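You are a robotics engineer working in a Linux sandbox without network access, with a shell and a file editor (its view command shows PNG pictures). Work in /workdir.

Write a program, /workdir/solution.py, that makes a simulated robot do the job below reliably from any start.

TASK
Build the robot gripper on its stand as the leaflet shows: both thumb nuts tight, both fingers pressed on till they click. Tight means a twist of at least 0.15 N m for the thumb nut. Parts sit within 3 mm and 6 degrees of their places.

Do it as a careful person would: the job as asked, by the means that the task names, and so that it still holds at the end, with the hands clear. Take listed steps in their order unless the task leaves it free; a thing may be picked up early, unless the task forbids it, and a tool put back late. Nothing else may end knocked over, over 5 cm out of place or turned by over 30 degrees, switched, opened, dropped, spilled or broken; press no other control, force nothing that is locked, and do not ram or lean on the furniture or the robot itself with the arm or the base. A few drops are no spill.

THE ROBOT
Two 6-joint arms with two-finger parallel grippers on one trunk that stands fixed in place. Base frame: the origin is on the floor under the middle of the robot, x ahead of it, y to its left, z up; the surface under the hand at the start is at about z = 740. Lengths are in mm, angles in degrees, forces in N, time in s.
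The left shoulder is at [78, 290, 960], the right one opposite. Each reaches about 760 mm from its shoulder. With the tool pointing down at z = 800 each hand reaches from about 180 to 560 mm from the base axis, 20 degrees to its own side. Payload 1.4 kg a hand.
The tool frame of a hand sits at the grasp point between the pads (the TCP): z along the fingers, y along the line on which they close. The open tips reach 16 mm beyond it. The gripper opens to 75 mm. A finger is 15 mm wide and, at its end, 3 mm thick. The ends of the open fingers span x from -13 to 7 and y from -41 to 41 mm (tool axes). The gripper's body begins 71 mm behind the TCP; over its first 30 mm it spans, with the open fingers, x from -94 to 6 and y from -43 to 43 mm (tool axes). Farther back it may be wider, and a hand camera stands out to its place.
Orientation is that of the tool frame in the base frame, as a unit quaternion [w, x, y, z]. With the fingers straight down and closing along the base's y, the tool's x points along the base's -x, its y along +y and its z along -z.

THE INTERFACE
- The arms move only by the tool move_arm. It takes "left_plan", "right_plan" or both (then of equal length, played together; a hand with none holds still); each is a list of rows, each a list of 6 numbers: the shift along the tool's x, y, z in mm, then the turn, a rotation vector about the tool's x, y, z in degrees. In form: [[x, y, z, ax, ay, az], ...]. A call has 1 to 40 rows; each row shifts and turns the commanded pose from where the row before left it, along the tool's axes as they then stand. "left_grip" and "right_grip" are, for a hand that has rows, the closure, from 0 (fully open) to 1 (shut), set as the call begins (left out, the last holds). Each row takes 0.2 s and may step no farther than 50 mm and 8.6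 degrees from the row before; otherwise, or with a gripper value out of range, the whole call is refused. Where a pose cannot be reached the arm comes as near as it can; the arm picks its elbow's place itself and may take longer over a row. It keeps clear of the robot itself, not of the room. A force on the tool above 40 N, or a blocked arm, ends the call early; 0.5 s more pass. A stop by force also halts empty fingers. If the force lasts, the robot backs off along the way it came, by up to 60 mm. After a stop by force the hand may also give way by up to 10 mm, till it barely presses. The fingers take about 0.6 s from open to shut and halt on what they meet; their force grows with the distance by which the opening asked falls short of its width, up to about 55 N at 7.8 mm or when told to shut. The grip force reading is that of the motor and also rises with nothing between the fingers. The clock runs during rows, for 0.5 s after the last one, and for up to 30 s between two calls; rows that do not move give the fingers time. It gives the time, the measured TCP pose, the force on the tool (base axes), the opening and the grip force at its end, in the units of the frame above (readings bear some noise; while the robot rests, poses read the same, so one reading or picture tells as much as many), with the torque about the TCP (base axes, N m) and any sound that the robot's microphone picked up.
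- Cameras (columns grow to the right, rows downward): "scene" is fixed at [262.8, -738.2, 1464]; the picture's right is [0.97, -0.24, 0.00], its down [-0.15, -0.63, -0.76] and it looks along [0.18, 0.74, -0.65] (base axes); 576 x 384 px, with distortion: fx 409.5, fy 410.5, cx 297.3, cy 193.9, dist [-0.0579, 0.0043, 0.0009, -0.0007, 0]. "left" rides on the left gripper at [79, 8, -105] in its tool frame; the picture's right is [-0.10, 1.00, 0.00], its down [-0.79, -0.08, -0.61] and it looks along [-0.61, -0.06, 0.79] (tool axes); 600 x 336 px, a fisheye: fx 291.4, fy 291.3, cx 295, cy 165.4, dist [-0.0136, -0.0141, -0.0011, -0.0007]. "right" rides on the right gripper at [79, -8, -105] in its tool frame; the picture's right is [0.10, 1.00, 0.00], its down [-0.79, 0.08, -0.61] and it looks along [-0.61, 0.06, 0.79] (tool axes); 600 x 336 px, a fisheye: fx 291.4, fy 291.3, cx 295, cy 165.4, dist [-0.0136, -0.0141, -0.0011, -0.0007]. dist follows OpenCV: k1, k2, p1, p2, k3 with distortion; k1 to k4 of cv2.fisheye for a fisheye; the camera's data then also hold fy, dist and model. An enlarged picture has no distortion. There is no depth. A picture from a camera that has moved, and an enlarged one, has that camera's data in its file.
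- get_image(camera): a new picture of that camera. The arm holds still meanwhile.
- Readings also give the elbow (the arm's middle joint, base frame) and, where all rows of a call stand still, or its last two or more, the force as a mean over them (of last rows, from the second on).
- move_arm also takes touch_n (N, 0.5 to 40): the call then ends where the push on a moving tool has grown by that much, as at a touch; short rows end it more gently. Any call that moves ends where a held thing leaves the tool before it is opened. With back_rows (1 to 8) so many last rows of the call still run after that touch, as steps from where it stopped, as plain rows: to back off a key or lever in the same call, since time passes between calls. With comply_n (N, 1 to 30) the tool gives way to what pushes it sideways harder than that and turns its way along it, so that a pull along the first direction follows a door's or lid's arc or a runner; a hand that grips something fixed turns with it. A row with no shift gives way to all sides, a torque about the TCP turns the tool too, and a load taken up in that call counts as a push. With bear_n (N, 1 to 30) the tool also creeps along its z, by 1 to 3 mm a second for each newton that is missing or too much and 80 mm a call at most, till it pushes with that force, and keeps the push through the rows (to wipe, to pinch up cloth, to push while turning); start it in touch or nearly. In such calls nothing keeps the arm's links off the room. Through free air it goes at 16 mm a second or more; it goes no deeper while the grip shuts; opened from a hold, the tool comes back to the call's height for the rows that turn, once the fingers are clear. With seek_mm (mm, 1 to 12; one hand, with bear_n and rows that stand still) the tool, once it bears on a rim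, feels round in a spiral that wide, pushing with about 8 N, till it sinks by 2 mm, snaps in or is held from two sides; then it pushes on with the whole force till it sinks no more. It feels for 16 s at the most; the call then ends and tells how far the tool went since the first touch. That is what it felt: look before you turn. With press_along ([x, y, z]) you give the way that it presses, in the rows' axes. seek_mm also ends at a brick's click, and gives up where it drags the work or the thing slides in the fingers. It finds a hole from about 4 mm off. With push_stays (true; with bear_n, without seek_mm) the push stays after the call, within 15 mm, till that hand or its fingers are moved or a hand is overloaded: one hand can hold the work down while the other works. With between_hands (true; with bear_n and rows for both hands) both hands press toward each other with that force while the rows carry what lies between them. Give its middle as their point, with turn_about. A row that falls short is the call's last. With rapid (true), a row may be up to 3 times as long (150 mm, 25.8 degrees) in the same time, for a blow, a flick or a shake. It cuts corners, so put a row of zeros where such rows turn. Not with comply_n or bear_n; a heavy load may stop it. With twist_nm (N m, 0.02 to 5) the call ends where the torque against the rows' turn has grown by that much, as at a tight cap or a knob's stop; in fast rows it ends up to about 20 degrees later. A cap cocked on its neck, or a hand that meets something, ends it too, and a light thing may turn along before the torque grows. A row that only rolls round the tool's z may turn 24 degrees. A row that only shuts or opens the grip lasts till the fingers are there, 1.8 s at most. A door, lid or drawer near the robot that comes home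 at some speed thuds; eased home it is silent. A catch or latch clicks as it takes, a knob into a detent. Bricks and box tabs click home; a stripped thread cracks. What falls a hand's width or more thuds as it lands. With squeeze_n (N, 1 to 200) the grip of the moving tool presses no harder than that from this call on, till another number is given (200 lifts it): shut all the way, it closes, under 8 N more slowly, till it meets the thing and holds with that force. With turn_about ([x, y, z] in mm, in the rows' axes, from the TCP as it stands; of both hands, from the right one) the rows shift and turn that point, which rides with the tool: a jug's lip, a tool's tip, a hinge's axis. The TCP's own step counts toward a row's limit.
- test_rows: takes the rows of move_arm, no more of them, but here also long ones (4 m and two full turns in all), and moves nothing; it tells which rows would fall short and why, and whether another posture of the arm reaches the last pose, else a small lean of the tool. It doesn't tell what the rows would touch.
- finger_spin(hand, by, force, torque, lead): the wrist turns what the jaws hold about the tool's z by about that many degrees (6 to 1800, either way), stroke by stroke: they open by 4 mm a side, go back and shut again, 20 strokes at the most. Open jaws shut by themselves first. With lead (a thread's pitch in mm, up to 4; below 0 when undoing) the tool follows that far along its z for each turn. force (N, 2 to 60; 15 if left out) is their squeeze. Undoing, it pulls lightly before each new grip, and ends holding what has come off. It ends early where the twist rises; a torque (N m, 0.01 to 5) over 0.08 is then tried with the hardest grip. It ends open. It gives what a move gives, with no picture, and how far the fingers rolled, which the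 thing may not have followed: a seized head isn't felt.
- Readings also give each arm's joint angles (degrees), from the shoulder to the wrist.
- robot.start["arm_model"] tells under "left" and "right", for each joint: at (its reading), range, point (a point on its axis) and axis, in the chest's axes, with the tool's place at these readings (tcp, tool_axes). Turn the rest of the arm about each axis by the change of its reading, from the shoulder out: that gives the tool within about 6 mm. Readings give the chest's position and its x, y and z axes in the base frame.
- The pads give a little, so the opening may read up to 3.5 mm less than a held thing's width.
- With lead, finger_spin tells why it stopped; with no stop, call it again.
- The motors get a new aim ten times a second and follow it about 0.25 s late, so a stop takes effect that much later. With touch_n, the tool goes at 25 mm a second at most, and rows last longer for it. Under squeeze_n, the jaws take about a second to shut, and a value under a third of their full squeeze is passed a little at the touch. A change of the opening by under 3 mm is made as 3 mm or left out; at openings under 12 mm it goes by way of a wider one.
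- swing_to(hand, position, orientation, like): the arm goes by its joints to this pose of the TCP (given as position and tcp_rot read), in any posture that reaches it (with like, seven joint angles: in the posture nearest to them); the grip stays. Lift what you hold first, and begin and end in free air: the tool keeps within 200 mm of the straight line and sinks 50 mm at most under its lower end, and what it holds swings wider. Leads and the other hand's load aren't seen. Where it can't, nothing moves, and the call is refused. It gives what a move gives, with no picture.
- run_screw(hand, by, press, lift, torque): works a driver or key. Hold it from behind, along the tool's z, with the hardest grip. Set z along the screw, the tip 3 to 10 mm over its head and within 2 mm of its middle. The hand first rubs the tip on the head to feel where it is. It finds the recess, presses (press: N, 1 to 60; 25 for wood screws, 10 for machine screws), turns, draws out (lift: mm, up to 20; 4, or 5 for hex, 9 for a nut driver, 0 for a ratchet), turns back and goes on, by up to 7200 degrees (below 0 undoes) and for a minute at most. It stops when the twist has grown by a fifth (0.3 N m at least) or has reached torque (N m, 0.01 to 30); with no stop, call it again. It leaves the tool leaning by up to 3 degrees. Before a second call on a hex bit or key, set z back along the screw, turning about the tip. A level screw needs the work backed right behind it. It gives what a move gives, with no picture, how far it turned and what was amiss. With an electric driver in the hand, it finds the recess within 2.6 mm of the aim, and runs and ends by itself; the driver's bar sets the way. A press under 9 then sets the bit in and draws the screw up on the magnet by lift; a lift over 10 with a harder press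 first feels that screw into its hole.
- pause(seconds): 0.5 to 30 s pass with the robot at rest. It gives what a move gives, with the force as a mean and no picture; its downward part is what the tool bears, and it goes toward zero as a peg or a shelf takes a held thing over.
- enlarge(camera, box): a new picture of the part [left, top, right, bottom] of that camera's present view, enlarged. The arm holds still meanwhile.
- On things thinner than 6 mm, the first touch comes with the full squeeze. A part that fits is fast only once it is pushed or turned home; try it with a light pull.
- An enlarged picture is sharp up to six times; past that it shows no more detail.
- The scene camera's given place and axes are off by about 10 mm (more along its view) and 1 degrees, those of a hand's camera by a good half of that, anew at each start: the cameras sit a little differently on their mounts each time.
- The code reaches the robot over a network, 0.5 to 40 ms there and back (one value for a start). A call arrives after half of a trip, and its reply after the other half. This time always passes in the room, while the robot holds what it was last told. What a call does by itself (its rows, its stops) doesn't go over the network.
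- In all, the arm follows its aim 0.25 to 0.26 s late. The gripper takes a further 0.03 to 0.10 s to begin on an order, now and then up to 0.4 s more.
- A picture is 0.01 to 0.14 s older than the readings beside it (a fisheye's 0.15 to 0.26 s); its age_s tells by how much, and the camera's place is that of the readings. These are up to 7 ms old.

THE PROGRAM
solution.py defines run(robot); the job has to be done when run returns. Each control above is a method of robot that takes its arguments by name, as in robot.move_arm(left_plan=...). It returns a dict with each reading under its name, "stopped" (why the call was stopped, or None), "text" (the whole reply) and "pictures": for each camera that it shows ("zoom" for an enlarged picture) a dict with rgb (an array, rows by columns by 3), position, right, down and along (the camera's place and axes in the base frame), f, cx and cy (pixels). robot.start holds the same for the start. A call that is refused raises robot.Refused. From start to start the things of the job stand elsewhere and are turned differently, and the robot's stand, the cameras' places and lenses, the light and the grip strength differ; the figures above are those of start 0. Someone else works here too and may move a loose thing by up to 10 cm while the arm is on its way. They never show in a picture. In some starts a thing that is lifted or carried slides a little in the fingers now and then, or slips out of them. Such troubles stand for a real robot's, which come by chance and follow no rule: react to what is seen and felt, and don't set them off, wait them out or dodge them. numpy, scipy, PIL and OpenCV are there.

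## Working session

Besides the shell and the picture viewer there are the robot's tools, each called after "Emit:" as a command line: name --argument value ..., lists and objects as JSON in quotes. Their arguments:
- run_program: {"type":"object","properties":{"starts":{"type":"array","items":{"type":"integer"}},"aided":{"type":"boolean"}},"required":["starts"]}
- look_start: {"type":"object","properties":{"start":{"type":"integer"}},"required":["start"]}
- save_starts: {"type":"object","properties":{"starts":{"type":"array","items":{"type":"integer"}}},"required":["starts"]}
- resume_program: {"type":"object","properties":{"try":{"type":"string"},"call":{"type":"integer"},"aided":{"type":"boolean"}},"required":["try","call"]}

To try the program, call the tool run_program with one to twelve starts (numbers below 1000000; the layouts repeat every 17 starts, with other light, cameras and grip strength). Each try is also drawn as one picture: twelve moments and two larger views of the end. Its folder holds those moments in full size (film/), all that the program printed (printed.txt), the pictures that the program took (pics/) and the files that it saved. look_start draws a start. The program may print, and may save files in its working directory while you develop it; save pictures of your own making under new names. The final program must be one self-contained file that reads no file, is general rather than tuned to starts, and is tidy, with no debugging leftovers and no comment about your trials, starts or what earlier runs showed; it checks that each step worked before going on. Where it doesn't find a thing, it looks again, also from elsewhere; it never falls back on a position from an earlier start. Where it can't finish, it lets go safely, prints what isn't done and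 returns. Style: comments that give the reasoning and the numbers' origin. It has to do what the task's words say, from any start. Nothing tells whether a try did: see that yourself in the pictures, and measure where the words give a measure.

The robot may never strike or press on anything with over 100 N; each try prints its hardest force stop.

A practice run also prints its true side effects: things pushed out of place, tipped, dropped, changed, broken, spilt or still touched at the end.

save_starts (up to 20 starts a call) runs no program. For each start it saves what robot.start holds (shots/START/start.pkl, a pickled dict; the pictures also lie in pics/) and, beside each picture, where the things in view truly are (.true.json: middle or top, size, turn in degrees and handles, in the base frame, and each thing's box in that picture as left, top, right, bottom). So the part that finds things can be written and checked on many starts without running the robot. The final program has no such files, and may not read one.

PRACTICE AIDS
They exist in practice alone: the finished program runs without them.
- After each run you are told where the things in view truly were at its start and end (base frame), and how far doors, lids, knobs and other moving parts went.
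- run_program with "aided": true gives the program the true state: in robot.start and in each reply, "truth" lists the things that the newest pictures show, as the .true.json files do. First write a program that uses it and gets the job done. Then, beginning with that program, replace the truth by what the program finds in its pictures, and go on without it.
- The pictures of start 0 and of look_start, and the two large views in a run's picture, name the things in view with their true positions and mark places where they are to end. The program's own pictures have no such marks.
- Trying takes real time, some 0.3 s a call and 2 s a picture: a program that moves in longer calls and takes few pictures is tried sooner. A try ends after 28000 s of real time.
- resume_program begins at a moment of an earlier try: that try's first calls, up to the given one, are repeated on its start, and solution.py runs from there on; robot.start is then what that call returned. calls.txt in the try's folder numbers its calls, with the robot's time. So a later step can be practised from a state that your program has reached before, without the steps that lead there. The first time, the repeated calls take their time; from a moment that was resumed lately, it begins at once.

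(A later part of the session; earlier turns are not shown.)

```bash
cd /workdir; cat src/j_work.py
```

```text
from i_grasp import *


# ----------------------------------------------------------------------------------------------
# Taking parts up and setting them down.
# ----------------------------------------------------------------------------------------------

SLIDES = np.array(list(product(np.arange(-21, 22, 1.5), [0], np.arange(-12, 25, 1.5))))  # as far as the jaws still hold
RIVAL_ODDS = 1.2  # the wrong way round gets a fifth of the right one's evidence, but for a pad up to all of it


class Handler(Planner):
    def __init__(self, robot):
        super().__init__(robot)
        self.last_seen = None  # where a part went missing
        self.fallen = set()  # the kinds of which one has gone missing, and may lie any way up since

    def locate(self, arm, thing, reach, spread, rivals=()):
        """Correct a part's pose by a close picture. Halts if the part is gone, or lies as a rival pose has it."""
        model, found = thing.model, []
        picture = arm.picture(thing.middle(), model.radius + reach + 6)
        hiders, back, weight = self.hiders(picture, [thing]), inv(picture.pose), np.array(spread[:3]) ** -2.0
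        for W in [thing.pose, *rivals]:
            middle = apply(back @ W, model.middle)
            change, _ = best_shift(picture, [(model, back @ W)], reach * picture.f / middle[2], hiders, coarse=4)
            # Of the places on that line of sight, take the one that the spread makes likeliest.
            ray, to_eye = (picture.pose[:3, :3] @ v for v in (apply(change, middle), -middle))
            slid = to_eye - ray * (ray @ (weight * to_eye)) / (ray @ (weight * ray))
            W, result = settle(picture, model, shift(*slid) @ W, hiders, spread, (14, 7, 3))
            found.append((*judge(picture, model, back @ W, hiders, result), W))
        k = np.argmax([f[0] / (RIVAL_ODDS if k else 1) for k, f in enumerate(found)])
        known, (_, likely, W) = [thing.pose, *rivals][k], found[k]
        LOG(' locate', k, [round(f[0]) for f in found], likely, delta_of(inv(known) @ W))  # dev
        KEEP('locate ' + thing.kind.name, picture, [(model, back @ W)] + hiders)  # dev
        if likely < 0.2:
            self.lose(thing, "the %s is not where it was")
        # The picture gives the part against the hand, so the arm is corrected rather than the table's height.
        arm.chain = arm.chain.moved(shift(0, 0, (apply(known, model.middle) - apply(W, model.middle))[2]))
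        thing.pose = self.level(thing, known, W)
        if k:
            raise Halt("the %s lies the other way round" % thing.kind.name)

    def rivals(self, thing):
        """The poses that a part's own may be mistaken for: end for end. Only one that has fallen may be
        upside down or, if it is a pad, which is nearly as wide as it is long, turned by a quarter."""
        kind, found = thing.kind, []
        foot = apply(thing.pose, kind.model.skin())[:, 2].min()
        for angle, half in product(range(0, 360, 90 if kind is PAD else 180), (0, 180)):
            flipped = thing.pose[:3, :3] @ rot_z(half) @ rot_x(angle)
            rest = max(kind.rests, key=lambda rest: rest[2, :3] @ flipped[2])
            if rest[2, :3] @ flipped[2] > 0.97 and (angle + half > 0 if kind.period == 360 else angle and kind in self.fallen):
                W = pose(rot_z(heading(pose(flipped) @ inv(rest)))) @ rest
                found.append(shift(*(thing.middle() - apply(W, kind.model.middle))[:2], foot) @ W)
        return found

    def grip(self, thing, h, site):
        """Shut the jaws on a part. It is looked at on the way down and again between the jaws, as it may have
        been moved. Gives its pose in the tool's frame in case the jaws have not squared it."""
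        arm, true_hold, width = site.arm, site.holds.tools[h], site.holds.widths[h]
        part, tool, opening = site.choice(h)
        hold, closing = inv(thing.pose) @ tool, (inv(thing.pose) @ part @ true_hold)[:3, 1]
        self.travel(arm, arm.chain.joints(tool @ shift(0, 0, -STANDOFF)), opening, rest=0)
        arm.find_aim()
        self.locate(arm, thing, 10, [4, 4, 2, 0.7, 0.7, 5], () if thing.built else self.rivals(thing))
        arm.glide(thing.pose @ hold, 16, rest=2)
        for attempt in range(3):
            if arm.lost_aim:
                raise Halt("the %s hand met something" % arm.side)
            self.locate(arm, thing, 5, [2, 2, 1.2, 0.5, 0.5, 3])
            now, goal = arm.tool(), thing.pose @ hold
            miss = delta_of(inv(now) @ goal)
            LOG(' at grip', miss)  # dev
            if attempt == 2 or (np.abs(miss) < [2, 1.3, 2, 4, 6, 4]).all():
                break
            arm.nudge(now[:3, 3], (miss.reshape(2, 3) @ now[:3, :3].T).ravel(), np.repeat([0.7, 2.0], 3))
        arm.wait(6, opening=0, squeeze_n=thing.kind.squeeze)
        LOG(' shut', arm.width, width, arm.reply[arm.side + '_grasp_force'])  # dev
        if not width - 4.7 < arm.width < width + 2.3 + site.skewed[site.checked[h][0]] / 4:
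            arm.wait(2, opening)
            raise Halt("the %s hand missed the %s" % (arm.side, thing.kind.name))
        # The jaws have centred the part, and squared it with their faces unless friction has kept it askew.
        askew = inv(arm.tool()) @ thing.pose
        square = about(PINCH, np.r_[0, 0, 0, np.degrees(np.cross(askew[:3, :3] @ closing, Y))]) @ askew
        square, askew = (shift(0, -apply(G @ hold, PINCH)[1], 0) @ G for G in (square, askew))
        arm.held, arm.span, self.fresh_grip = (thing, square), width, True
        return askew

    def fetch(self, thing, h, site):
        """Take a part up."""
        askew = self.grip(thing, h, site)
        self.lift(site.arm, 28)
        site.arm.forget_fix()
        self.weigh_up(site.arm, [askew] if site.skewed[site.checked[h][0]] else [])

    def lift(self, arm, height):
        """Raise a hand straight up, as far toward a height as it can go."""
        for up in np.linspace(height, 0, 5)[:-1]:
            if arm.margin(arm.chain.joints(shift(0, 0, up) @ arm.tool())) > 1:
                return arm.glide(shift(0, 0, up) @ arm.tool(), 9, rest=2)

    def level(self, thing, known, W):
        """A measured pose, with the height and the lean of a known one. A round part that stands upright
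        keeps its heading, too."""
        round_one = not thing.kind.period and abs(known[2, 2]) > 0.9
        level = pose(rot_z(0 if round_one else heading(W @ inv(known)))) @ known
        return shift(*(apply(W, thing.model.middle) - apply(level, thing.model.middle)) * [1, 1, 0]) @ level

    def nearest_turn(self, kind, A, B):
        """Of the turns that leave a part as it is, the one that brings B nearest to A."""
        M = A[:2, :3] @ B[:2, :3].T
        angle = np.degrees(np.arctan2(M[1, 0] - M[0, 1], M[0, 0] + M[1, 1]))
        return pose(rot_z(angle - wrap(angle, kind.period) if kind.period else angle))

    def weigh_up(self, arm, others=()):
        """Measure how a part sits in the jaws. It can have slid along them and swung about their axis."""
        self.check_hold(arm)
        thing, G = arm.held
        model = thing.model
        picture = arm.picture(apply(arm.tool() @ G, model.middle), model.radius + 20)
        hiders, eye = self.hiders(picture, [thing]), inv(arm.mount())

        def fitted(guess):
            result = fit([(picture, model, hiders)], lambda v: [eye @ about(PINCH, v) @ guess], [1.3, 0.8, 1.3, 2, 2, 2])
            guess = about(PINCH, result.values) @ guess
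            return (*judge(picture, model, eye @ guess, hiders, result), guess)

        near, far = [], []
        for guess in (G, *others):
            change, _ = best_shift(picture, [(model, eye @ guess)], 3 * picture.f / 140, hiders, coarse=4)
            moved = apply(inv(eye) @ change @ eye @ guess, model.middle) - apply(guess, model.middle)
            near += [fitted(guess), fitted(shift(*moved * [1, 0, 1]) @ guess)]
        for swing in range(-48, 49, 4):
            guess = about(PINCH, [0, 0, 0, 0, swing, 0]) @ G
            slide, score = best_slide(picture, model, eye @ guess, SLIDES @ eye[:3, :3].T, hiders)
            slide = slide @ eye[:3, :3]
            far.append((score, 1 + (norm(slide) / 30) ** 2 + (swing / 40) ** 2, shift(*slide) @ guess))
        far = [(odds, *fitted(guess)) for _, odds, guess in sorted(far, key=lambda f: -f[0] / f[1])[:4]]
        # One view tells little about depth and swing, least of all of a pad, which shows only its outline.
        # So a part counts as slipped only if that explains the picture clearly better.
        evidence, likely, best = max(near, key=lambda f: f[0])
        slipped = [f for f in far if f[1] > f[0] * evidence and f[2] > likely * (1.35 if thing.kind is PAD else 1.1)]
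        if slipped:
            _, _, likely, best = max(slipped, key=lambda f: f[1] / f[0])
        LOG(' in hand', likely, delta_of(shift(*-PINCH) @ best @ inv(G) @ shift(*PINCH)), arm.width, 'slipped' * bool(slipped))  # dev
        KEEP('hand ' + thing.kind.name, picture, [(model, eye @ best)] + hiders)  # dev
        if likely > 0.24:
            arm.held = thing, best

    def check_hold(self, arm):
        """Jaws that have shut further than the part's width allows have lost it."""
        if arm.width < arm.span - min(5, 0.85 * arm.span):
            thing, G = arm.held
            thing.pose, arm.held = arm.tool() @ G, None
            self.lose(thing, "the %s slipped from the jaws")

    def lose(self, thing, why):
        """Take a part off the map; it has to be looked for before the work goes on."""
        self.things = [t for t in self.things if t is not thing]
        self.last_seen = thing.middle()
        self.fallen.add(thing.kind)
        raise Halt(why % thing.kind.name)

    def retreat(self, arm):
        """Draw an open hand away, upward or backward, whichever leaves more air."""
        start, ways = arm.tool(), []
        for share in (0.0, 0.5, 1.0):
            way = unit(share * -start[:3, 2] + (1 - share) * Z)
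            for length in (60, 40, 20):
                line = [shift(*way * s) @ start for s in np.linspace(0, length, 6)[1:]]
                if arm.margin(arm.chain.joints(line[-1])) > 1:
                    gaps = [self.hand_gap(T, arm.width) for T in line]
                    ways.append((min(min(gaps), 5) + 0.05 * gaps[-1], line[-1]))
                    break
        if ways:
            arm.glide(max(ways, key=lambda w: w[0])[1], 14, rest=1)

    def set_down(self, arm, part, opening):
        """Put the part in hand on the table and let go."""
        thing = arm.held[0]
        self.travel(arm, arm.chain.joints(shift(0, 0, 28) @ part @ inv(arm.held[1])), rest=0)
        self.weigh_up(arm)
        tool = part @ inv(arm.held[1])
        tool = shift(0, 0, max(0.0, self.table + 1 - apply(tool, hand_corners(opening))[:, 2].min())) @ tool
        # 2 mm more than the arm's model asks for makes sure that it touches; the arm gives way.
        arm.glide(shift(0, 0, -2) @ tool, 9, free=False)
        self.check_hold(arm)
        arm.relax()
        arm.wait(2, opening)
        arm.held, thing.pose = None, part
        self.retreat(arm)

    def put_away(self, arm):
        """Lower a part that fits no plan onto a free spot, as nearly at rest as the hand can get it.
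        It settles as it will, so it has to be looked for afterwards."""
        (thing, G), opening, ways = arm.held, min(arm.span + 14, OPEN), []
        for spot, angle, slant in product(self.free_spots(thing), range(0, 360, 30), range(-60, 61, 10)):
            T = pose(rot_z(angle) @ rot_y(180 + slant))
            foot = apply(T @ G, thing.model.corners)[:, 2].min()
            fall = max(0.0, foot + 2.5 - apply(T, hand_corners(opening))[:, 2].min())
            T = shift(*spot - [*apply(T @ G, thing.model.middle)[:2], foot - fall]) @ T
            askew = min(norm(rest[2, :3] - (T @ G)[2, :3]) for rest in thing.kind.rests)
            if self.inland(apply(T @ G, thing.model.corners)).min() > 10:
                ways.append((6 * askew + fall / 4 + (slant / 45) ** 2 + norm(spot - arm.tool()[:3, 3]) / 300, T))
        for _, T in sorted(ways, key=lambda way: way[0]):
            q = arm.chain.joints(np.array([T, shift(0, 0, 30) @ T]))
            if (arm.margin(q).min() > 5 and self.link_gap(arm, q[0]) > 8 and self.hand_gap(T, opening, floor=False) > 5
                    and self.part_gap(thing.model, T @ G, floor=False) > 8):
                self.set_down(arm, T @ G, opening)
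                self.lose(thing, "the %s had to be put down")
        raise Stuck("there is no place to put the %s down" % thing.kind.name)


# ----------------------------------------------------------------------------------------------
# Fitting parts. The hand's own camera and the other hand's watch the part and its seat from two
# sides, which takes the arm's errors out and gives the depth that one camera lacks.
# ----------------------------------------------------------------------------------------------

GATE = 3.3, 6.5  # a part is lined up between these heights over its lead-in


class Fitter(Handler):
    pictures = ()  # the newest ones of the assembly

    def assembly(self, skip=()):
        return [t for t in self.things if (t.built or t is self.stand) and t not in skip]

    def sees(self, arm, point):
        """Whether a point lies in the part of a camera's view that its jaws leave free."""
        x, y, z = apply(inv(arm.camera()), point)
        return abs(x) < 0.5 * z and -0.45 * z < y < 0.03 * z and z < 480

    def post_watcher(self, arm, tools, thing, part, anew=False):
        """Put the other hand where its camera sees a part at its rim, across the working camera's view;
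        anew: from another side than it does now."""
        watcher = self.other(arm)
        foot = thing.model.skin()[thing.model.skin()[:, 2] < 10]
        marks = apply(part, foot[self.random.choice(len(foot), 40)])
        focus, busy = marks.mean(0), [arm.chain.joints(T) for T in tools]
        q, eyes = self.viewpoints(watcher, focus, (200, 460), (12, 50), aside=(-20, 20), above=(4, 22), count=8000)
        if self.sees(watcher, focus):
            q, eyes = np.vstack([q, watcher.joints()]), np.vstack([eyes, watcher.camera()[:3, 3]])
        across = unit(focus - eyes) @ unit(focus - (tools[0] @ arm.mount())[:3, 3])
        costs = 5 * across ** 2 + norm(focus - eyes) / 150 + 0.3 * self.effort(watcher, q)
        costs += 12 * anew * np.maximum(unit(focus - eyes) @ unit(focus - watcher.camera()[:3, 3]) - 0.6, 0)
        hand = hand_model(round(arm.width))
        balls, radii = arm_balls(arm, busy[0])[np.r_[2:9, -2, -1], None], BALL_RADII[np.r_[2:9, -2, -1], None]

        def hidden(eye):
            rays = marks - eye
            share = np.clip(((balls - eye) * rays).sum(-1) / (rays * rays).sum(-1), 0, 1)
            lost = (norm(eye + share[..., None] * rays - balls) < radii).any(0)
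            lost |= hand.hit(apply(inv(tools[0]), eye), rays @ tools[0][:3, :3])[0] < 0.99
< truncated lines 253-299 >
...   holder = self.holder(thing)
        return holder.tool() @ holder.held[1] if holder else thing.pose

    def seek(self, things, reach, leans):
        """New poses for things that have moved together by more than a fit can follow: up to reach mm,
        after a lean about the first one's x axis."""
        views, found = [(picture, self.hiders(picture, things)) for picture in self.pictures], []
        for angle in leans if things else ():
            rock = self.where(things[0]) @ pose(rot_x(angle)) @ inv(self.where(things[0]))
            moved, score = best_place(views, [(t.model, rock @ self.where(t)) for t in things], reach)
            found.append((score, {t: shift(*moved) @ rock @ self.where(t) for t in things}))
        return max(found, key=lambda f: f[0], default=(0, {}))[1]

    def refit(self, thing, group, centre, slip, guesses, to_beat=-1.0):
        """The fit for observe(), from the known poses or from guesses. It is adopted if its count of matched
        edge points beats a number. Gives that count, and the worst share of a part that is well in view."""
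        arms, holder = [picture.arm for picture in self.pictures], self.holder(thing)
        start = {t: guesses.get(t, self.where(t)) for t in [thing] + group}
        steady = [t for t in self.assembly([thing]) if t.kind not in LOOSE]
        owners = list(product(range(len(arms)), [thing] + group[-1:] + steady))
        terms = [(self.pictures[k], t.model, self.hiders(self.pictures[k], [t])) for k, t in owners]
        stack = {t: s.nominal(self) for s, t in self.placed.items() if t.kind in STACKED}
        # What may be off, and by about how much: each arm, the part, the loose parts under it, each stacked part.
        spread = [([0.7] * 3 + [0.1] * 3) if arm.fixed else ([2.5] * 3 + [0.4] * 3) for arm in arms]
        spread += [slip * np.array([1.5, 0.5, 1.5, 1, 2, 1] if holder else [1, 1, 1, 2, 2, 2]), [1.2, 0.6, 0.3, 2, 1, 1.5]]
        spread += [[0.4, 0.4, 0.3]] * len(stack)
        tool, n = holder and holder.tool(), len(arms)

        def changes(v):
            *fixes, own, lower = v[:6 * n + 12].reshape(-1, 6)
            fixes = [about(centre, six) for six in fixes]
            moved = {t: W @ pose(rot_z(a), (x, y, 0)) for (t, W), (x, y, a) in zip(stack.items(), v[6 * n + 12:].reshape(-1, 3))}
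            moved.update({t: start[group[0]] @ delta(lower) @ inv(start[group[0]]) @ start[t] for t in group})
            if holder:
                moved[thing] = fixes[arms.index(holder)] @ tool @ about(PINCH, own) @ inv(tool) @ start[thing]
            else:
                moved[thing] = about(apply(start[thing], thing.model.middle), own) @ start[thing]
            return fixes, moved

        def places(v):
            fixes, moved = changes(v)
            backs = [inv(fix @ picture.pose) for fix, picture in zip(fixes, self.pictures)]
            return [backs[k] @ moved.get(t, t.pose) for k, t in owners]

        result = fit(terms, places, np.concatenate(spread), (16, 8, 3), 6.0)
        own = [(count, share) for (_, t), count, share in zip(owners, result.counts, result.shares) if t in start]
        score = sum(count * share for count, share in own)
        LOG('  observe' if to_beat < 0 else '  resought %.0f/%.0f' % (score, to_beat), ['%s:%d/%.2f' % (t.kind.name[:4] if t.kind else 'stand', c, s) for (_, t), c, s in zip(owners, result.counts, result.shares) if c > 25], result.values[6 * n:6 * n + 6 + 6 * bool(group)].round(1), result.values[-3:].round(1))  # dev
        if score > to_beat:
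            fixes, moved = changes(result.values)
            for k, picture in enumerate(self.pictures): KEEP('observe ' + thing.kind.name, picture, [(t.model, T) for (j, t), T in zip(owners, places(result.values)) if j == k] + self.hiders(picture, [t for _, t in owners]))  # dev
            for picture, arm, fix in zip(self.pictures, arms, fixes):
                arm.chain, arm.fixed = arm.chain.moved(fix), True
                picture.pose = arm.camera()
            for t, W in moved.items():
                t.pose = W
            if holder:
                holder.held = thing, inv(holder.tool()) @ thing.pose
        return score, min([share for count, share in own if count > 40], default=1.0)

    def best_guess(self, thing, guesses):
        """Of some poses of a part, the one that the newest pictures bear out best after a fit, and how well."""
        terms = [(picture, thing.model, self.hiders(picture, [thing])) for picture in self.pictures]
        found = []
        for W in guesses:
            seen = lambda v: [inv(picture.pose) @ about(apply(W, thing.model.middle), v) @ W for picture in self.pictures]
            result = fit(terms, seen, [1.2, 1.2, 1.2, 2.5, 2.5, 2.5], (10, 5, 3))
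            tinted = [likeness(picture, thing.model, T, hiders)[0] for (picture, _, hiders), T in zip(terms, seen(result.values))]
            score = np.dot(result.counts, np.multiply(result.shares, tinted)) / (sum(result.counts) + 10)
            found.append((self.pictures[0].pose @ seen(result.values)[0], score))
        LOG('  guesses', [f[1] for f in found])  # dev
        return max(enumerate(found), key=lambda f: f[1][1] * (1.15 if f[0] == 0 else 1))[1]

    def offset(self, thing, step):
        """The seat, turned as the part is, and the part's miss: shift of its foot and turn, in base axes."""
        W, seat = self.where(thing), step.seat(self)
        seat = seat @ self.nearest_turn(thing.kind, inv(seat) @ W, np.eye(4))
        return seat, np.r_[W[:3, 3] - seat[:3, 3], turn_of(W[:3, :3] @ seat[:3, :3].T)]

    def line_up(self, arm, cameras, step, aside):
        """Bring the part in hand to the gate, shifted aside by a little. From there it is dipped in by the
        shoulder alone, as other joints would first have to cross their dead bands. The gate lies on the
        arc that passes through the middle of the lead-in, 1 mm under the rim."""
        thing = arm.held[0]
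        length = max(np.abs(thing.model.corners[:, :2]).max(), 1)
        tolerance = np.array([0.4 * step.play] * 2 + [1.2] + [min(1.0, 35 / length)] * 2
                             + [np.degrees(0.4 * step.play / length) if thing.kind.period else 2])
        seen, nudges, entry = False, 0, step.rim - 1
        for attempt in range(24):
            seat, miss = self.offset(thing, step)
            point = seat[:3, 3] + miss[:3]
            arc = arm.chain.jacobian(arm.joints(), point)[:3, 1]
            miss[:3] -= aside + entry * seat[:3, 2] + arc / arc[2] * np.clip(miss[2] - entry, *GATE)
            LOG('  gate', miss)  # dev
            if norm(miss[:3]) > 6 or norm(miss[3:]) > 5:
                arm.glide(about(point, -miss + [0, 0, 1.5, 0, 0, 0]) @ arm.tool(), 12, rest=1)
                arm.relax()
                seen = False
            elif not seen:
                self.observe(cameras, thing, step)
                seen = True
            elif (np.abs(miss) < (1.2 + 0.06 * attempt) * tolerance).all() or not arm.nudge(point, -miss, tolerance):
                if nudges < 1:
                    break
                seen, nudges = False, -2
            else:
                nudges += 1
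            self.check_hold(arm)

    def dip(self, arm, step):
        """Lower the part in hand from the gate to just past its rim. Tells whether it went that far."""
        thing, q = arm.held[0], arm.joints()
        seat, miss = self.offset(thing, step)
        fall, height = arm.chain.jacobian(q, seat[:3, 3] + miss[:3])[2, 1], max(step.rim - 5.5, -2)
        arm.follow(q + np.outer([0.4, 0.7, 1], [0, (height - miss[2]) / fall, 0, 0, 0, 0]), free=False)
        self.check_hold(arm)
        LOG('  dip to', height, self.offset(thing, step)[1], arm.force)  # dev
        return self.offset(thing, step)[1][2] < height + 3

    def sink(self, arm, step, height):
        """Lower the part in hand straight toward a height over its seat. Gives the height that it reached."""
        thing = arm.held[0]
        arm.follow(arm.straight(self.offset(thing, step)[0] @ shift(0, 0, height) @ inv(arm.held[1])), free=False)
        self.check_hold(arm)
        LOG('  sink to', height, self.offset(thing, step)[1], arm.force)  # dev
        return self.offset(thing, step)[1][2]

    def press(self, arm, cameras, step):
        """Push the part in hand home: a finger till it snaps, any other part till it is down."""
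        thing, seat = arm.held[0], step.seat(self)
        point = apply(seat, step.socket)
        for force in (14, 20, 26, 32) if step.click else (6, 12):
            if arm.snapped if step.click else self.offset(thing, step)[1][2] < 1.0:
                break
            arm.wait(1, squeeze_n=200)
            arm.push(point, -force * Z)
            arm.relax(2)
            self.check_hold(arm)
            self.observe(cameras, thing, step)
            LOG('  pressed', force, arm.snapped, self.offset(thing, step)[1])  # dev
            if arm.lost_aim:
                arm.find_aim()

    def slide(self, step, finger):
        """How far a finger, and with it its rack, lies from its place along the rack's channel, as a shift."""
        along = self.stand.pose[:3, 0]
        return along * (along @ (apply(self.where(finger), step.socket) - apply(step.nominal(self), step.socket)))

    def slide_back(self, arm, cameras, step):
        """A rack slides easily in its channel. Move it back to its place by the finger or the pad in hand."""
        thing = arm.held[0]
        for excess in (1.1, 1.4, 1.8, 2.2):  # the play between the parts takes up some of each move
            miss = self.slide(step, thing) if step.click else self.slide(step.on, self.placed[step.on])
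            LOG('  rack off by', miss)  # dev
            if norm(miss) < 1.0:
                break
            before = self.where(thing)
            arm.glide(shift(*-miss * min(excess, 1 + 2 / norm(miss))) @ arm.tool(), 3, free=False)
            arm.relax()
            for lower in self.under(step):
                lower.pose = shift(*unit(miss) * (unit(miss) @ (self.where(thing) - before)[:3, 3])) @ lower.pose
            self.observe(cameras, thing, step)

    def insert(self, arm, cameras, step, drop, tries):
        """Line the part in hand up and lower it, till it has passed its rim. Gives the least height reached.
        It goes down in stages, as the arm presses the harder the farther its aim lies beyond a stop."""
        thing, aside, lowest = arm.held[0], np.zeros(3), np.inf
        for _ in range(tries):
            self.line_up(arm, cameras, step, aside)
            stages = sorted({max(drop - 2, step.rim - 11), drop - 2}, reverse=True)
            for stage in stages if self.dip(arm, step) or thing.kind not in CAPS else ():
                if self.sink(arm, step, stage) > stage + 3.5:
                    break
            self.observe(cameras, thing, step)
            seat, miss = self.offset(thing, step)
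            LOG(' down', miss)  # dev
            lowest = min(lowest, miss[2])
            if lowest < step.past(drop):
                return lowest
            # Where it has stuck tells on which side it caught.
            aside = np.clip(aside - 0.4 * (miss[:3] - miss[2] * seat[:3, 2]) * [1, 1, 0], -0.6, 0.6)
            if arm.lost_aim:
                arm.find_aim()
            self.lift(arm, step.rim + 5 - miss[2])
        self.lift(arm, 8)
        return lowest

    def fit_part(self, arm, step, part, opening):
        """Put the part in hand into its seat, let go, and see whether it sits."""
        thing = arm.held[0]
        over = lambda height: shift(0, 0, height) @ part @ inv(arm.held[1])
        watch = lambda anew=False: self.post_watcher(arm, [over(step.rim + 3), over(step.clear + 6)], thing,
                                                     shift(0, 0, step.rim + 3) @ part, anew)
        watcher = watch()
        self.travel(arm, arm.chain.joints(over(step.clear + 6)), rest=0)
        cameras = [arm] + (watcher if watcher and self.sees(watcher[0], part[:3, 3]) else watch())
        arm.find_aim()
        self.weigh_up(arm)
        self.observe([arm], thing, step, 1.5)
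        arm.snapped, drop = False, step.drop(inv(arm.held[1]), arm.span)
        lowest = self.insert(arm, cameras, step, drop, 3)
        if lowest >= step.past(drop):
            cameras = [arm] + watch(anew=True)
            lowest = min(lowest, self.insert(arm, cameras, step, drop, 4))
        if lowest >= step.past(drop):
            if thing.kind is PAD and PAD in self.fallen and lowest > step.rim - 1.3:
                # Its ends look much alike, and this one doesn't even go over the finger's bevel.
                arm.held = thing, arm.held[1] @ about(PAD.model.middle, np.r_[0, 0, 0, 180 * X])
            raise Halt("the %s won't go in" % thing.kind.name)
        if drop == 0:
            self.press(arm, cameras, step)
        if step.click:
            if not arm.snapped and not self.holds_fast(arm, cameras, step):
                raise Halt("the finger hasn't clicked")
            self.slide_back(arm, cameras, step)
        arm.relax()
        arm.wait(2, opening)
        seat, miss = self.offset(thing, step)
        arm.held, thing.pose = None, shift(*miss[:2], 0) @ seat
        self.retreat(arm)
        self.check_seat(cameras, thing, step, miss[2])

    def holds_fast(self, arm, cameras, step):
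        """Try a light pull on the part in hand."""
        arm.push(apply(step.seat(self), step.socket), 4 * Z)
        arm.relax(2)
        self.observe(cameras, arm.held[0], step)
        return self.offset(arm.held[0], step)[1][2] < 0.8

    def check_seat(self, cameras, thing, step, height, least=0.12):
        """See whether a part that was let go at a height has got to its seat. If it hasn't by a second
        look from elsewhere either, it counts as loose again."""
        start = thing.pose
        # The task allows 3 mm and 6 degrees; two cameras measure to about 0.5 mm and 1 degree.
        for second, limit in enumerate((2.2, 2.5)):
            if second:
                thing.pose = start
                cameras = self.watch_with_both(thing)
            self.observe(cameras, thing, step, 1.5)
            thing.pose, score = self.best_guess(thing, [shift(0, 0, up) @ thing.pose for up in np.arange(0, max(height, 0) + 1.5, 3)])
            seat, miss = self.offset(thing, step)
            LOG('SEATED', thing.kind.name, miss, score)  # dev
            if score >= least and norm(miss[:3]) < limit + (len(cameras) < 2) and norm(miss[3:]) < 5.5:
                thing.built, self.placed[step] = True, thing
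                # Whichever of its equal turns it has, the next part goes on as the leaflet shows.
                thing.pose = shift(*miss[:2], 0) @ (step.seat(self) if thing.kind.period else seat) @ pose(rot_z(miss[5]))
                return
        if score < least:
            self.lose(thing, "the %s is not to be seen in its seat")
        raise Halt("the %s doesn't sit right" % thing.kind.name)
```

```bash
cd /workdir; cat src/l_main.py
```

```text
from k_screw import *


# ----------------------------------------------------------------------------------------------
# The whole job: the steps in their order, and what to do when one of them goes wrong.
# ----------------------------------------------------------------------------------------------

class Builder(Screwer):
    def __init__(self, robot):
        super().__init__(robot)
        self.done = []

    def search(self, kind, step=None):
        """Look for a part: in its seat if it went missing there, then round its last place, then everywhere."""
        places, near = self.tiles(35), self.last_seen
        self.last_seen = None
        if near is not None:
            if step and norm((near - step.seat(self)[:3, 3])[:2]) < 40 + kind.model.radius and self.fell_in(step):
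                return
            spot = np.r_[near[:2], self.table]
            ring = [spot + rot_z(a) @ [130, 0, 0] for a in (0, 180, 90, 270)]
            places = [spot] + [p for p in ring if self.walls[1].depth(p + [0, 0, 5]) > 0 and p[0] > 180] + sorted(places, key=lambda p: norm(p - spot))
        if not self.survey(places, None, [kind]) and not self.survey(self.tiles(-25), None, [kind]):
            raise Stuck("the %s is nowhere to be seen" % kind.name)

    def fell_in(self, step):
        """Whether a part that went missing over its seat is to be seen in it or on its rim."""
        thing = Thing(step.kind, step.seat(self))
        cameras = self.watch_with_both(thing)
        self.things.append(thing)
        try:
            self.check_seat(cameras, thing, step, step.rim, 0.3)
        except Halt:
            pass
        self.last_seen = None
        return thing in self.things

    def recover(self):
        """Get both hands free, and know their places again."""
        for arm in self.arms:
            if arm.lost_aim:
                arm.find_aim()
            if arm.held:
                self.check_hold(arm)
            elif arm.opening < 1:
                arm.relax(opening=arm.width + 14)
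            if self.gap(arm, arm.joints(), alone=True) < 10:
                self.lift(arm, 25) if arm.held else self.retreat(arm)
            arm.forget_fix()

    def leg(self, thing, step):
        """Take the next leg of a part's way; tells whether it has arrived. A grip that fails is shunned."""
        try:
            h, site = self.plan(thing, step)
        except Stuck:
            if self.holder(thing):
                self.put_away(self.holder(thing))
            raise
        part, _, opening = site.choice(h)
        arm, carried = site.arm, site.arm.held is not None
        try:
            if not carried:
                self.fetch(thing, h, site)
            elif site.step:
                self.fit_part(arm, step, part, opening)
            else:
                self.set_down(arm, part, opening)
        except Halt:
            self.shunned.append((arm, site.holds.tools[h], bool(site.step)))
            self.fresh_grip = False
            raise
        for hand in self.arms:
            hand.forget_fix()
        return carried and site.step is step

    def pick(self, kind, step):
        """The part in hand, or else the loose one of a kind that is nearest to the seat."""
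        held = [arm.held[0] for arm in self.arms if arm.held]
        return (held + sorted(self.loose(kind), key=lambda t: norm(t.middle() - step.seat(self)[:3, 3])))[0]

    def bring(self, kind, step=None, thing=None):
        """Bring a part of a kind to its seat, or a given one to a free spot, whatever happens on the way."""
        self.shunned, trouble, moved = [], None, []
        for _ in range(24):
            try:
                if trouble:
                    trouble = self.recover()
                if self.last_seen is not None or sum(t.kind is kind and not t.built for t in self.things) == 0:
                    self.search(kind, step)
                if step in self.placed or (not step and thing not in self.things):
                    return
                thing = self.pick(kind, step) if step else thing
                if self.leg(thing, step):
                    return
            except Stuck:
                if not (step and thing and self.make_room(thing, moved)):
                    raise
            except (Halt, self.robot.Refused) as halt:
                LOG('HALT', halt)  # dev
                trouble = halt
        raise Stuck(str(trouble or "the %s never got to its place" % kind.name))

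    def make_room(self, thing, moved):
        """Move the nearest loose neighbour of a part that no grip can get at, of those not moved before."""
        near = [t for t in self.standing([thing] + moved) if t.kind and not t.built and t.kind not in (BOARD, MAST, COVER)
                and norm(t.middle() - thing.middle()) < 130 + t.model.radius]
        if near and thing in self.standing():
            moved.append(min(near, key=lambda t: norm(t.middle() - thing.middle()) - t.model.radius))
            self.move_aside(moved[-1])
            return True
        return False

    def move_aside(self, thing):
        try:
            self.bring(thing.kind, thing=thing)
        except Stuck:
            self.let_go()

    def fasten(self, step):
        for attempt in range(4):
            try:
                return self.tighten(step)
            except (Halt, self.robot.Refused) as halt:
                LOG('HALT', halt)  # dev
                if attempt == 3:
                    raise
                self.recover()

    def set_aside(self):
        """Take loose parts away from the stand while they can still be reached."""
        for thing in self.walled_in():
            self.move_aside(thing)

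    def build(self):
        for arm in self.arms:
            arm.find_aim()
        self.find_all()
        self.set_aside()
        for step in STEPS:
            self.bring(step.kind, step)
            if step.thread:
                self.fasten(step)
            self.done.append(step)
        self.final_check()

    def right_finger(self, step, pad_step):
        """The later steps may have slid a finger with its rack along the channel. With its pad on, it may also
        stay tipped inward by the 4 degrees that the rack's play allows, which is 5 mm at the pad."""
        pad = self.placed[pad_step]
        for beyond in (0.3, 0.3, 1.0, -0.4, 1.0, None):
            try:
                self.recover()
                self.observe(self.watch_with_both(pad, 15), pad, pad_step, 0.7, 25)
                slid, tipped, _ = (inv(pad_step.nominal(self)) @ pad_step.seat(self))[:3, 3]
                LOG('FINAL', slid, tipped, self.offset(pad, pad_step)[1], self.offset(self.placed[step], step)[1])  # dev
                if beyond is None or (abs(slid) < 1.7 and abs(tipped) < 2.2):
                    break
                self.guide_back(step, pad_step, beyond * np.sign(tipped) * (abs(tipped) > 2))
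            except (Halt, self.robot.Refused) as halt:
                LOG('HALT', halt)  # dev
                self.things += [pad] * (pad not in self.things)
        if norm((pad_step.seat(self) - pad_step.nominal(self))[:3, 3]) > 3:
            self.done.remove(step)

    def guide_back(self, step, pad_step, beyond):
        """Shut the jaws on a pad where it would be if its finger stood upright, or a little beyond that,
        which tips the finger back onto the rack's flat. Then slide all three to their place."""
        pad, slid = self.placed[pad_step], shift(*self.slide(step, self.placed[step]))
        for lower in (step.on, step):
            self.placed[lower].pose = slid @ lower.nominal(self)
        across = Holds([hold for hold in holds_of(PAD).found if abs(hold[0][1, 1]) > 0.9])
        _, h, site = self.easiest_grip(pad, pad_step.seat(self) @ shift(0, -beyond, 0), across)
        if not site:
            raise Stuck("no hand gets at the finger pad")
        arm, (_, tool, opening) = site.arm, site.choice(h)
        sliding = norm(slid[:3, 3]) > 1.2
        watcher = self.post_watcher(arm, [tool, tool @ shift(0, 0, -STANDOFF)], pad, pad.pose) if sliding else []
        arm.forget_fix()
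        self.grip(pad, h, site)
        try:
            if sliding:
                self.observe([arm] + watcher, pad, pad_step)
                self.slide_back(arm, [arm] + watcher, pad_step)
        finally:
            arm.held, pad.pose = None, pad_step.seat(self)
            arm.relax(3, opening)
        self.retreat(arm)

    def final_check(self):
        for step, pad_step in zip(FINGER_STEPS, PAD_STEPS):
            self.right_finger(step, pad_step)

    def let_go(self):
        """Put a part that is still in hand on the table."""
        for arm in self.arms:
            for _ in range(3):
                try:
                    self.recover()
                    if arm.held:
                        self.leg(arm.held[0], None)
                except (Halt, self.robot.Refused):
                    continue

    def withdraw(self):
        """Leave everything standing, with both hands empty and far from it."""
        self.let_go()
        for arm in self.arms + self.arms[:1]:
            self.park(arm)


def run(robot):
    builder = Builder(robot)
    try:
        builder.build()
    except (Halt, robot.Refused) as halt:
        print("Stopped:", halt)
    finally:
        builder.withdraw()
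        left = [step.kind.name for step in STEPS if step not in builder.done]
        print("Not done: " + ", ".join(left) if left else "The gripper is built.")
```

```bash
cd /workdir; sed -n 250,302p src/j_work.py; cat src/e_arm.py
```

```text
            share = np.clip(((balls - eye) * rays).sum(-1) / (rays * rays).sum(-1), 0, 1)
            lost = (norm(eye + share[..., None] * rays - balls) < radii).any(0)
            lost |= hand.hit(apply(inv(tools[0]), eye), rays @ tools[0][:3, :3])[0] < 0.99
            return (lost | self.hidden(eye, marks)).mean()

        apart = np.min([self.arms_gap(watcher, q, b) for b in busy], 0) > 40
        apart &= (watcher.chain.tool(q)[:, 2, :3] @ hand_corners(OPEN).T).min(1) + watcher.chain.tool(q)[:, 2, 3] > self.table + 45
        picks = np.flatnonzero(apart)[np.argsort(costs[apart])[:200]]
        costs = np.array([costs[k] + 6 * hidden(eyes[k]) for k in picks])
        watcher.forget_fix()
        found = self.go_first(watcher, q[picks], costs)
        LOG(' watcher', found, len(q), len(picks), norm(focus - watcher.camera()[:3, 3]), hidden(watcher.camera()[:3, 3]), unit(focus - watcher.camera()[:3, 3]) @ unit(focus - (tools[0] @ arm.mount())[:3, 3]))  # dev
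        return [watcher] if found else []

    def watch_with_both(self, thing, below=0):
        """Point both cameras at a part of the assembly, or at a spot below it, from different sides."""
        target = thing.middle() - below * Z
        first, second = sorted(self.arms, key=lambda arm: norm(target - arm.chain.foot))
        first.forget_fix()
        if not self.look_at(first, target, 60, (230, 330), (25, 55)):
            raise Halt("no view of the %s" % thing.kind.name)
        return [first] + self.post_watcher(first, [first.tool()], thing, shift(0, 0, -below) @ thing.pose)

    def under(self, step):
        """The parts that rock and slide together under a step's part, from the lowest up."""
        return self.under(step.on) + [self.placed[step.on]] if step.on and step.on.kind in LOOSE else []

    def observe(self, arms, thing, step, slip=1.0, margin=12):
        """Fit the assembly and a part to a picture from each of the arms. This corrects the arms for the
        time being, the part's pose (in the jaws, if it is held), and that of the loose parts under it.
        slip scales how far the part may have moved."""
        rim, group = apply(step.seat(self), [0, 0, step.rim]), self.under(step)
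        reach = np.vstack([apply(self.where(thing), thing.model.corners), rim - 15, rim + 15]
                          + [t.middle() for t in group[1:]])
        centre = (reach.min(0) + reach.max(0)) / 2
        self.pictures = [arm.picture(centre, norm(reach - centre).max() + margin) for arm in arms]
        for picture in self.pictures:
            if not picture.arm.fixed:
                back = inv(picture.pose)
                solids = [(t.model, back @ t.pose) for t in self.assembly([thing])]
                change, _ = best_shift(picture, solids, 7 * picture.f / norm(apply(back, centre)),
                                       self.hiders(picture, self.assembly([thing])), coarse=4)
                picture.arm.chain = picture.arm.chain.moved(shift(*centre - apply(picture.pose @ change @ back, centre)))
                picture.pose = picture.arm.camera()
        score, weakest = self.refit(thing, group, centre, slip, {})
        if weakest < 0.4:
            self.refit(thing, group, centre, slip, {**self.seek([thing], 12, [0]), **self.seek(group, 5, [0, -4, 4, -8, 8])}, 1.1 * score)

    def where(self, thing):
        holder = self.holder(thing)
        return holder.tool() @ holder.held[1] if holder else thing.pose

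    def seek(self, things, reach, leans):
from d_shapes import *


# ----------------------------------------------------------------------------------------------
# One arm: its readings, its errors, and moves that allow for the friction in its joints.
# ----------------------------------------------------------------------------------------------

# A joint follows only once its aim leads it by a dead band. Degrees, from slow moves both ways all
# over the workspace: a fixed part, and a part for each 300 mm of the hand's lever about the joint.
BAND = np.array([0.37, 0.05, 0.30, 0.60, 0.70, 0.58])
BAND_PER_LOAD = np.array([0.0, 0.92, 0.50, 0.90, 0.30, 0.0])
SAG = np.array([0.0, -0.08, -0.18, 0.0, 0.0, 0.0])  # where the middle of the band lies, for each 300 mm
STIFFNESS = np.radians([80.0, 80.0, 80.0, 10.0, 10.0, 10.0]) * 1000  # N mm for each degree of lead

# What sets the true pose apart from the read one, with usual values and their spread: the joints'
# zeros (6), their sag under the hand's weight (6), their play (6), the camera's seat on the hand (6),
# and the shift (3) and tilt (2) of the arm's foot.
USUAL_ERRORS = np.r_[0, 0, -0.5, 0, 0, 0, 0, 0.42, 0.49, 1.13, 1.84, 0, -0.19, -0.05, -0.02, -0.05, -0.12, -0.12,
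                     np.zeros(6), 2.77, -0.43, -2.37, 0, -0.86]
ERROR_SPREAD = np.r_[0.45, 0.2, 0.25, 2.7, 1.5, 2.2, 0.01, 0.1, 0.15, 0.2, 0.4, 0.01, np.full(6, 0.03),
                     4, 4, 9, 0.45, 0.45, 0.45, 1.3, 1.3, 1.3, 0.22, 0.22]

# The robot stops a hand that comes near its own body. These balls on the hand (x, y, z, radius) and
# this corner of the shoulder beam (x, lowest z, highest z) match what test_rows tells, to about 12 mm.
GUARD_BALLS = np.array([(-22, 32, -46, 34), (-22, -32, -46, 34), (-73, 0, -149, 46), (79, 0, -125, 15), (0, 0, 0, 6)], float)
GUARD_BEAM = 171, 800, 864
UPPER_ARM_RADIUS = 54


class Halt(Exception):
    """A step can't go on as planned."""


class Arm:
    def __init__(self, robot, side):
        self.robot, self.side = robot, side
        self.told = Chain(robot.start["arm_model"][side], np.array(robot.start["chest position"], float))
        # The readings are best for a hand that hangs 330 mm before its shoulder, whatever the zeros are.
        hanging = pose(rot_y(180), self.told.foot * [1, 1, 0] + [330, 0, 900])
        self.drift = self.told.jacobian(self.told.joints(hanging))[:3]
        self.errors = USUAL_ERRORS.copy()
        self.forget_fix()
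        self.lens = robot.start["pictures"][side]
        self.trim = np.zeros((2, 6))  # what the dead bands lately came to beyond BAND, backward and forward
        self.kick = np.tile([0.12, 0, 0, -0.1, -0.05, 0], (2, 1))  # the same for short pulses
        self.opening = OPEN  # as ordered
        self.greys = []  # the middling colour of each wide picture, which is the table's
        self.held, self.span = None, 0.0  # (thing, its pose in the tool frame), and its width there
        self.lost_aim = True  # the commanded pose is known only roughly until the next swing_to
        self.snapped = False  # whether the microphone has caught a snap
        self.take(robot.start)
        self.aim = self.read.copy()
        self.told_mount = inv(self.told.tool(self.read)) @ camera_pose(self.lens)

    def take(self, reply):
        """Merge the joint readings (good to 0.04 degrees) with the pose reading (0.15 mm, 0.05 degrees)."""
        q = np.array(reply[self.side + "_joint angles"], float)[JOINTS]
        told = pose(Rotation.from_quat(np.roll(reply[self.side + "_tcp_rot"], -1)).as_matrix(),
                    reply[self.side + "_position"])
        T, weight = self.told.tool(q), np.repeat([0.04 / 0.15, 0.04 / 0.05], 3)
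        J = self.told.jacobian(q) * weight[:, None]
        miss = np.r_[told[:3, 3] - T[:3, 3], turn_of(told[:3, :3] @ T[:3, :3].T)] * weight
        self.read = q + np.linalg.solve(J.T @ J + np.eye(6), J.T @ miss)
        self.width = float(reply[self.side + "_width"])
        self.force = np.array(reply[self.side + "_contact_force"], float)
        self.moment = np.array(reply[self.side + "_moment"], float)
        self.reply = reply
        self.snapped = self.snapped or "snap" in reply.get("text", "")

    # The true pose ---------------------------------------------------------------------------

    def true_chain(self, errors):
        return self.told.as_built(errors[24:27] - self.drift @ errors[:6], errors[27:])

    def forget_fix(self):
        """Close pictures correct the chain for one place and posture; go back to the one for all places."""
        self.chain, self.fixed = self.true_chain(self.errors), False

    def loads(self, q):
        """The lever of the hand's weight about each joint, in units of 300 mm."""
        places, turns = self.told.links(q)
        weight = places[3] + 55 * turns[3][..., 2]
        levers = [np.sum((weight - p) * turns[0][..., 0], -1) for p in places[:3]]
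        nod = -self.chain.sign * np.cross(turns[1][..., 0], weight - places[3])[..., 2]
        return np.stack([0 * nod] + levers + [nod, 0 * nod], -1) / 300

    def band(self, q):
        return BAND + BAND_PER_LOAD * np.abs(self.loads(q))

    def lift(self, q):
        """The lead that bears the part in hand, which the robot's own controller knows nothing of."""
        weight = self.held[0].kind.mass * 9.81 if self.held else 0.0
        return np.degrees(self.told.jacobian(q)[2]) * weight / STIFFNESS

    def at_rest(self):
        """The aims that lie in the middle of the dead bands."""
        return self.read + SAG * self.loads(self.read) + self.lift(self.read)

    def slack(self):
        """Where each joint stands in its play, from -1 to 1."""
        return np.clip((self.aim - self.read) / (0.7 * self.band(self.read)), -1, 1)

    def bias(self, q, slack, errors=None):
        errors = self.errors if errors is None else errors
        return errors[:6] + errors[6:12] * self.loads(q) + errors[12:18] * slack

    def joints(self):
        return self.read + self.bias(self.read, self.slack())

    def tool(self):
        return self.chain.tool(self.joints())

    def mount(self, errors=None):
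        return self.told_mount @ delta((self.errors if errors is None else errors)[18:24])

    def camera(self):
        return self.tool() @ self.mount()

    def margin(self, q):
        """Degrees from true joint angles to the limits, which hold for the read ones; 3 mm to the
        robot's guard count as a degree."""
        read = q - self.errors[:6]
        (shoulder, elbow, _, wrist), turns = self.told.links(np.nan_to_num(read))
        balls = wrist[..., None, :] + (self.told.hand + GUARD_BALLS[:, :3]) @ np.swapaxes(turns[3], -1, -2)
        front, low, high = GUARD_BEAM
        beam = np.hypot(np.maximum(balls[..., 0] - front, 0), np.maximum(np.abs(balls[..., 2] - (low + high) / 2) - (high - low) / 2, 0))
        to, along = balls - shoulder[..., None, :], unit(elbow - shoulder)[..., None, :]
        upper = norm(to - np.maximum((to * along).sum(-1), -60)[..., None] * along) - UPPER_ARM_RADIUS
        return np.minimum(self.chain.margin(read), ((np.minimum(beam, upper) - GUARD_BALLS[:, 3]).min(-1) - 8) / 3)

    # Moves -----------------------------------------------------------------------------------

    def send(self, aims, opening=None, **options):
        """Play commanded joint angles, a row for each; steps that are too long for a row are split.
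        Tells whether the call ran to its end."""
        rows, before, longest = [], self.aim, 3 if options.get("rapid") else 1
        was = self.aim, self.read  # dev
        for aim in aims:
            for count in range(1, 60):
                tools = self.told.tool(np.linspace(before, aim, count + 1))
                steps = np.array([delta_of(inv(a) @ b) for a, b in zip(tools, tools[1:])])
                if norm(steps[:, :3]).max() < 49 * longest and norm(steps[:, 3:]).max() < 8.5 * longest:
                    break
            rows += steps.tolist()
            before = aim
        if opening is not None:
            self.opening = float(np.clip(opening, 0, OPEN))
        for first in range(0, len(rows), 40):
            order = {self.side + "_plan": rows[first:first + 40], self.side + "_grip": 1 - self.opening / OPEN}
            self.take(self.robot.move_arm(**order, **options))
            if self.reply["stopped"] or "out of reach" in self.reply["text"]:
                self.aim, self.lost_aim = self.read.copy(), True
                return False
        self.aim = np.array(before, float)
        DATA('send', side=self.side, was=was, aims=aims, read=self.read, band=self.band(self.read), loads=self.loads(self.read), held=self.held and self.held[0].kind.name, trim=self.trim, force=self.force)  # dev
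        return True

    def lead(self, path):
        """The aims under which the true joints follow a path: each moving joint is led by its dead
        band, and one that has nothing to do keeps its aim. Also gives each joint's last direction."""
        start = self.joints()
        path = np.vstack([start, path])
        moving = np.ptp(path, axis=0) > 0.025
        aims, way, now = [], np.zeros(6), self.aim - start
        for before, q in zip(path, path[1:]):
            way = np.where(moving & (np.abs(q - before) > 0.004), np.sign(q - before), way)
            band = self.band(q) + np.where(way > 0, self.trim[1], self.trim[0])
            aims.append(np.where(way != 0, q - self.bias(q, way) + way * band + self.lift(q), start + now))
        return np.array(aims), way

    def follow(self, path, opening=None, rest=1, free=True, **options):
        """Move along true joint angles, and stand still for rest rows. In free air, what the joints
        fall short by goes into the dead bands for the next move."""
        aims, way = self.lead(path)
        done = self.send(np.vstack([aims, np.tile(aims[-1], (rest, 1))]), opening, **options)
        DATA('follow', goal=path[-1], got=self.joints(), way=way, free=free, rest=rest, J=self.chain.jacobian(self.joints()))  # dev
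        if done and free and rest:
            short = np.clip((path[-1] - self.joints()) * way, -0.5, 0.5)
            self.trim = np.clip(self.trim + 0.35 * short * [way < 0, way > 0], -0.5, 0.5)
        return done

    def paced(self, corners, step=42.0):
        """A joint path through corners, at step mm a row, easing off toward its end."""
        corners = np.vstack([self.joints(), corners])
        fine = np.vstack([np.linspace(a, b, 12, endpoint=False) for a, b in zip(corners, corners[1:])] + [corners[-1]])
        tools = self.chain.tool(fine)
        turned = np.degrees(norm((tools[1:, :3, :3] - tools[:-1, :3, :3]).reshape(-1, 9)) / np.sqrt(2))
        along = np.r_[0, np.cumsum(np.maximum(norm(np.diff(tools[:, :3, 3], axis=0)), 5.6 * turned) + 1e-6)]
        marks, pace = [along[-1]], min(step, 3.0)
        while marks[-1] > 1.3 * pace:
            marks.append(marks[-1] - pace)
            pace = min(step, 2.4 * pace)
        return np.array([np.interp(marks[::-1], along, angle) for angle in fine.T]).T

    def straight(self, goal, start=None):
        """Joint angles along the straight line to a tool pose, 6 mm apart at most."""
        start = self.tool() if start is None else start
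        change = turn_of(goal[:3, :3] @ start[:3, :3].T)
        shares = np.linspace(0, 1, int(max(norm(goal[:3, 3] - start[:3, 3]) / 6, norm(change) / 3)) + 2)[1:]
        path = self.chain.joints(poses(np.array([turn(s * change) for s in shares]) @ start[:3, :3],
                                       start[:3, 3] + np.outer(shares, goal[:3, 3] - start[:3, 3])))
        if self.margin(path).min() < 0.5:
            raise Halt("out of the %s arm's reach" % self.side)
        return path

    def glide(self, goal, step=14.0, opening=None, **options):
        return self.follow(self.paced(self.straight(goal), step), opening, **options)

    def nudge(self, point, miss, tolerance):
        """Make up for a small miss (shift of a point, turn) with as few joints as will do, since each
        adds an error of its own. A joint that is led steadily sticks and then jumps by half a degree, so
        it gets a pulse instead; afterwards all aims rest in the middle of their dead bands."""
        J, miss = self.chain.jacobian(self.joints(), point) / tolerance[:, None], miss / tolerance
        cost, step = miss @ miss, None
        for mask in range(1, 64):
            used = (mask >> np.arange(6)) % 2 == 1
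            tried = np.zeros(6)
            tried[used] = np.linalg.solve(J[:, used].T @ J[:, used] + 0.02 * np.eye(used.sum()), J[:, used].T @ miss)
            left = np.sum((J @ tried - miss) ** 2) + np.sum((J * used * (0.04 + 0.15 * np.abs(tried))) ** 2)
            if left < cost:
                cost, step = left, tried
        if step is None:
            return False
        way, before = np.sign(step), self.joints()
        rest = self.at_rest()
        pulse = rest + way * (self.band(self.read) + np.where(way > 0, self.kick[1], self.kick[0])) + step / 0.75
        self.send([pulse, pulse, rest + step])
        short = np.clip((step - self.joints() + before) * way, -0.3, 0.3)
        self.kick = np.clip(self.kick + 0.8 * short * [way < 0, way > 0], -0.6, 1.0)
        LOG('   nudge', step, self.joints() - before)  # dev
        return True

    def push(self, point, force, rows=4):
        """Lead the joints so far that the hand pushes with a force (N, base axes) at a point."""
        torque = np.degrees(self.chain.jacobian(self.joints(), point)[:3].T @ force)
        aim = self.read + torque / STIFFNESS + np.tanh(torque / STIFFNESS / 0.3) * self.band(self.read)
        return self.send(np.vstack([np.linspace(self.aim, aim, rows + 1)[1:], aim, aim]))

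    def relax(self, rows=1, opening=None):
        """Take the lead off all joints, so that the hand bears on nothing."""
        return self.send(np.linspace(self.aim, self.at_rest(), rows + 1)[1:], opening)

    def wait(self, rows=1, opening=None, **options):
        return self.send(np.tile(self.aim, (rows, 1)), opening, **options)

    def find_aim(self):
        """Rows are steps from the commanded pose, which drifts from the one reckoned here by about 1 mm in
        30 calls, and which a stop leaves unknown. A swing to the very place of the hand fixes it again."""
        aim = self.at_rest()
        T = self.told.tool(aim)
        try:
            self.take(self.robot.swing_to(hand=self.side, position=T[:3, 3].tolist(),
                                          orientation=np.roll(Rotation.from_matrix(T[:3, :3]).as_quat(), 1).tolist(),
                                          like=np.insert(aim, 2, 0).tolist()))
        except self.robot.Refused:
            return
        if not self.reply["stopped"]:
            self.aim, self.lost_aim = aim, False

    # Pictures --------------------------------------------------------------------------------

    def pixel(self, point):
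        """Where a point (camera frame) lies in the plain fisheye picture."""
        angle = np.arctan2(norm(point[..., :2]), point[..., 2])
        bent = angle * (1 + sum(k * angle ** (2 * i + 2) for i, k in enumerate(self.lens["dist"])))
        return self.lens["f"] * bent[..., None] * unit(point[..., :2]) + [self.lens["cx"], self.lens["cy"]]

    def picture(self, centre, radius):
        """An enlarged picture of a ball round centre (base frame), with the state of the arm."""
        seen = apply(inv(self.camera()), centre)
        size = np.array(self.lens["rgb"].shape[1::-1])
        half = np.clip(self.lens["f"] * np.arctan(radius / norm(seen)), 50, size[1] / 2)  # 50: sixfold
        middle = np.clip(self.pixel(seen), half, size - half)
        box = np.r_[middle - half, middle + half].round().astype(int).tolist()
        picture = Picture(self.robot.enlarge(camera=self.side, box=box)["pictures"]["zoom"])
        picture.arm, picture.read, picture.slack = self, self.read.copy(), self.slack()
        picture.pose, picture.hand = self.camera(), (hand_model(round(self.width, 1)), inv(self.mount()))
        if radius >= 100 or not self.greys:
            self.greys.append(np.median(picture.logs[::4, ::4].reshape(-1, 3), 0))
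        picture.grey = np.median(self.greys, 0)
        return picture
```

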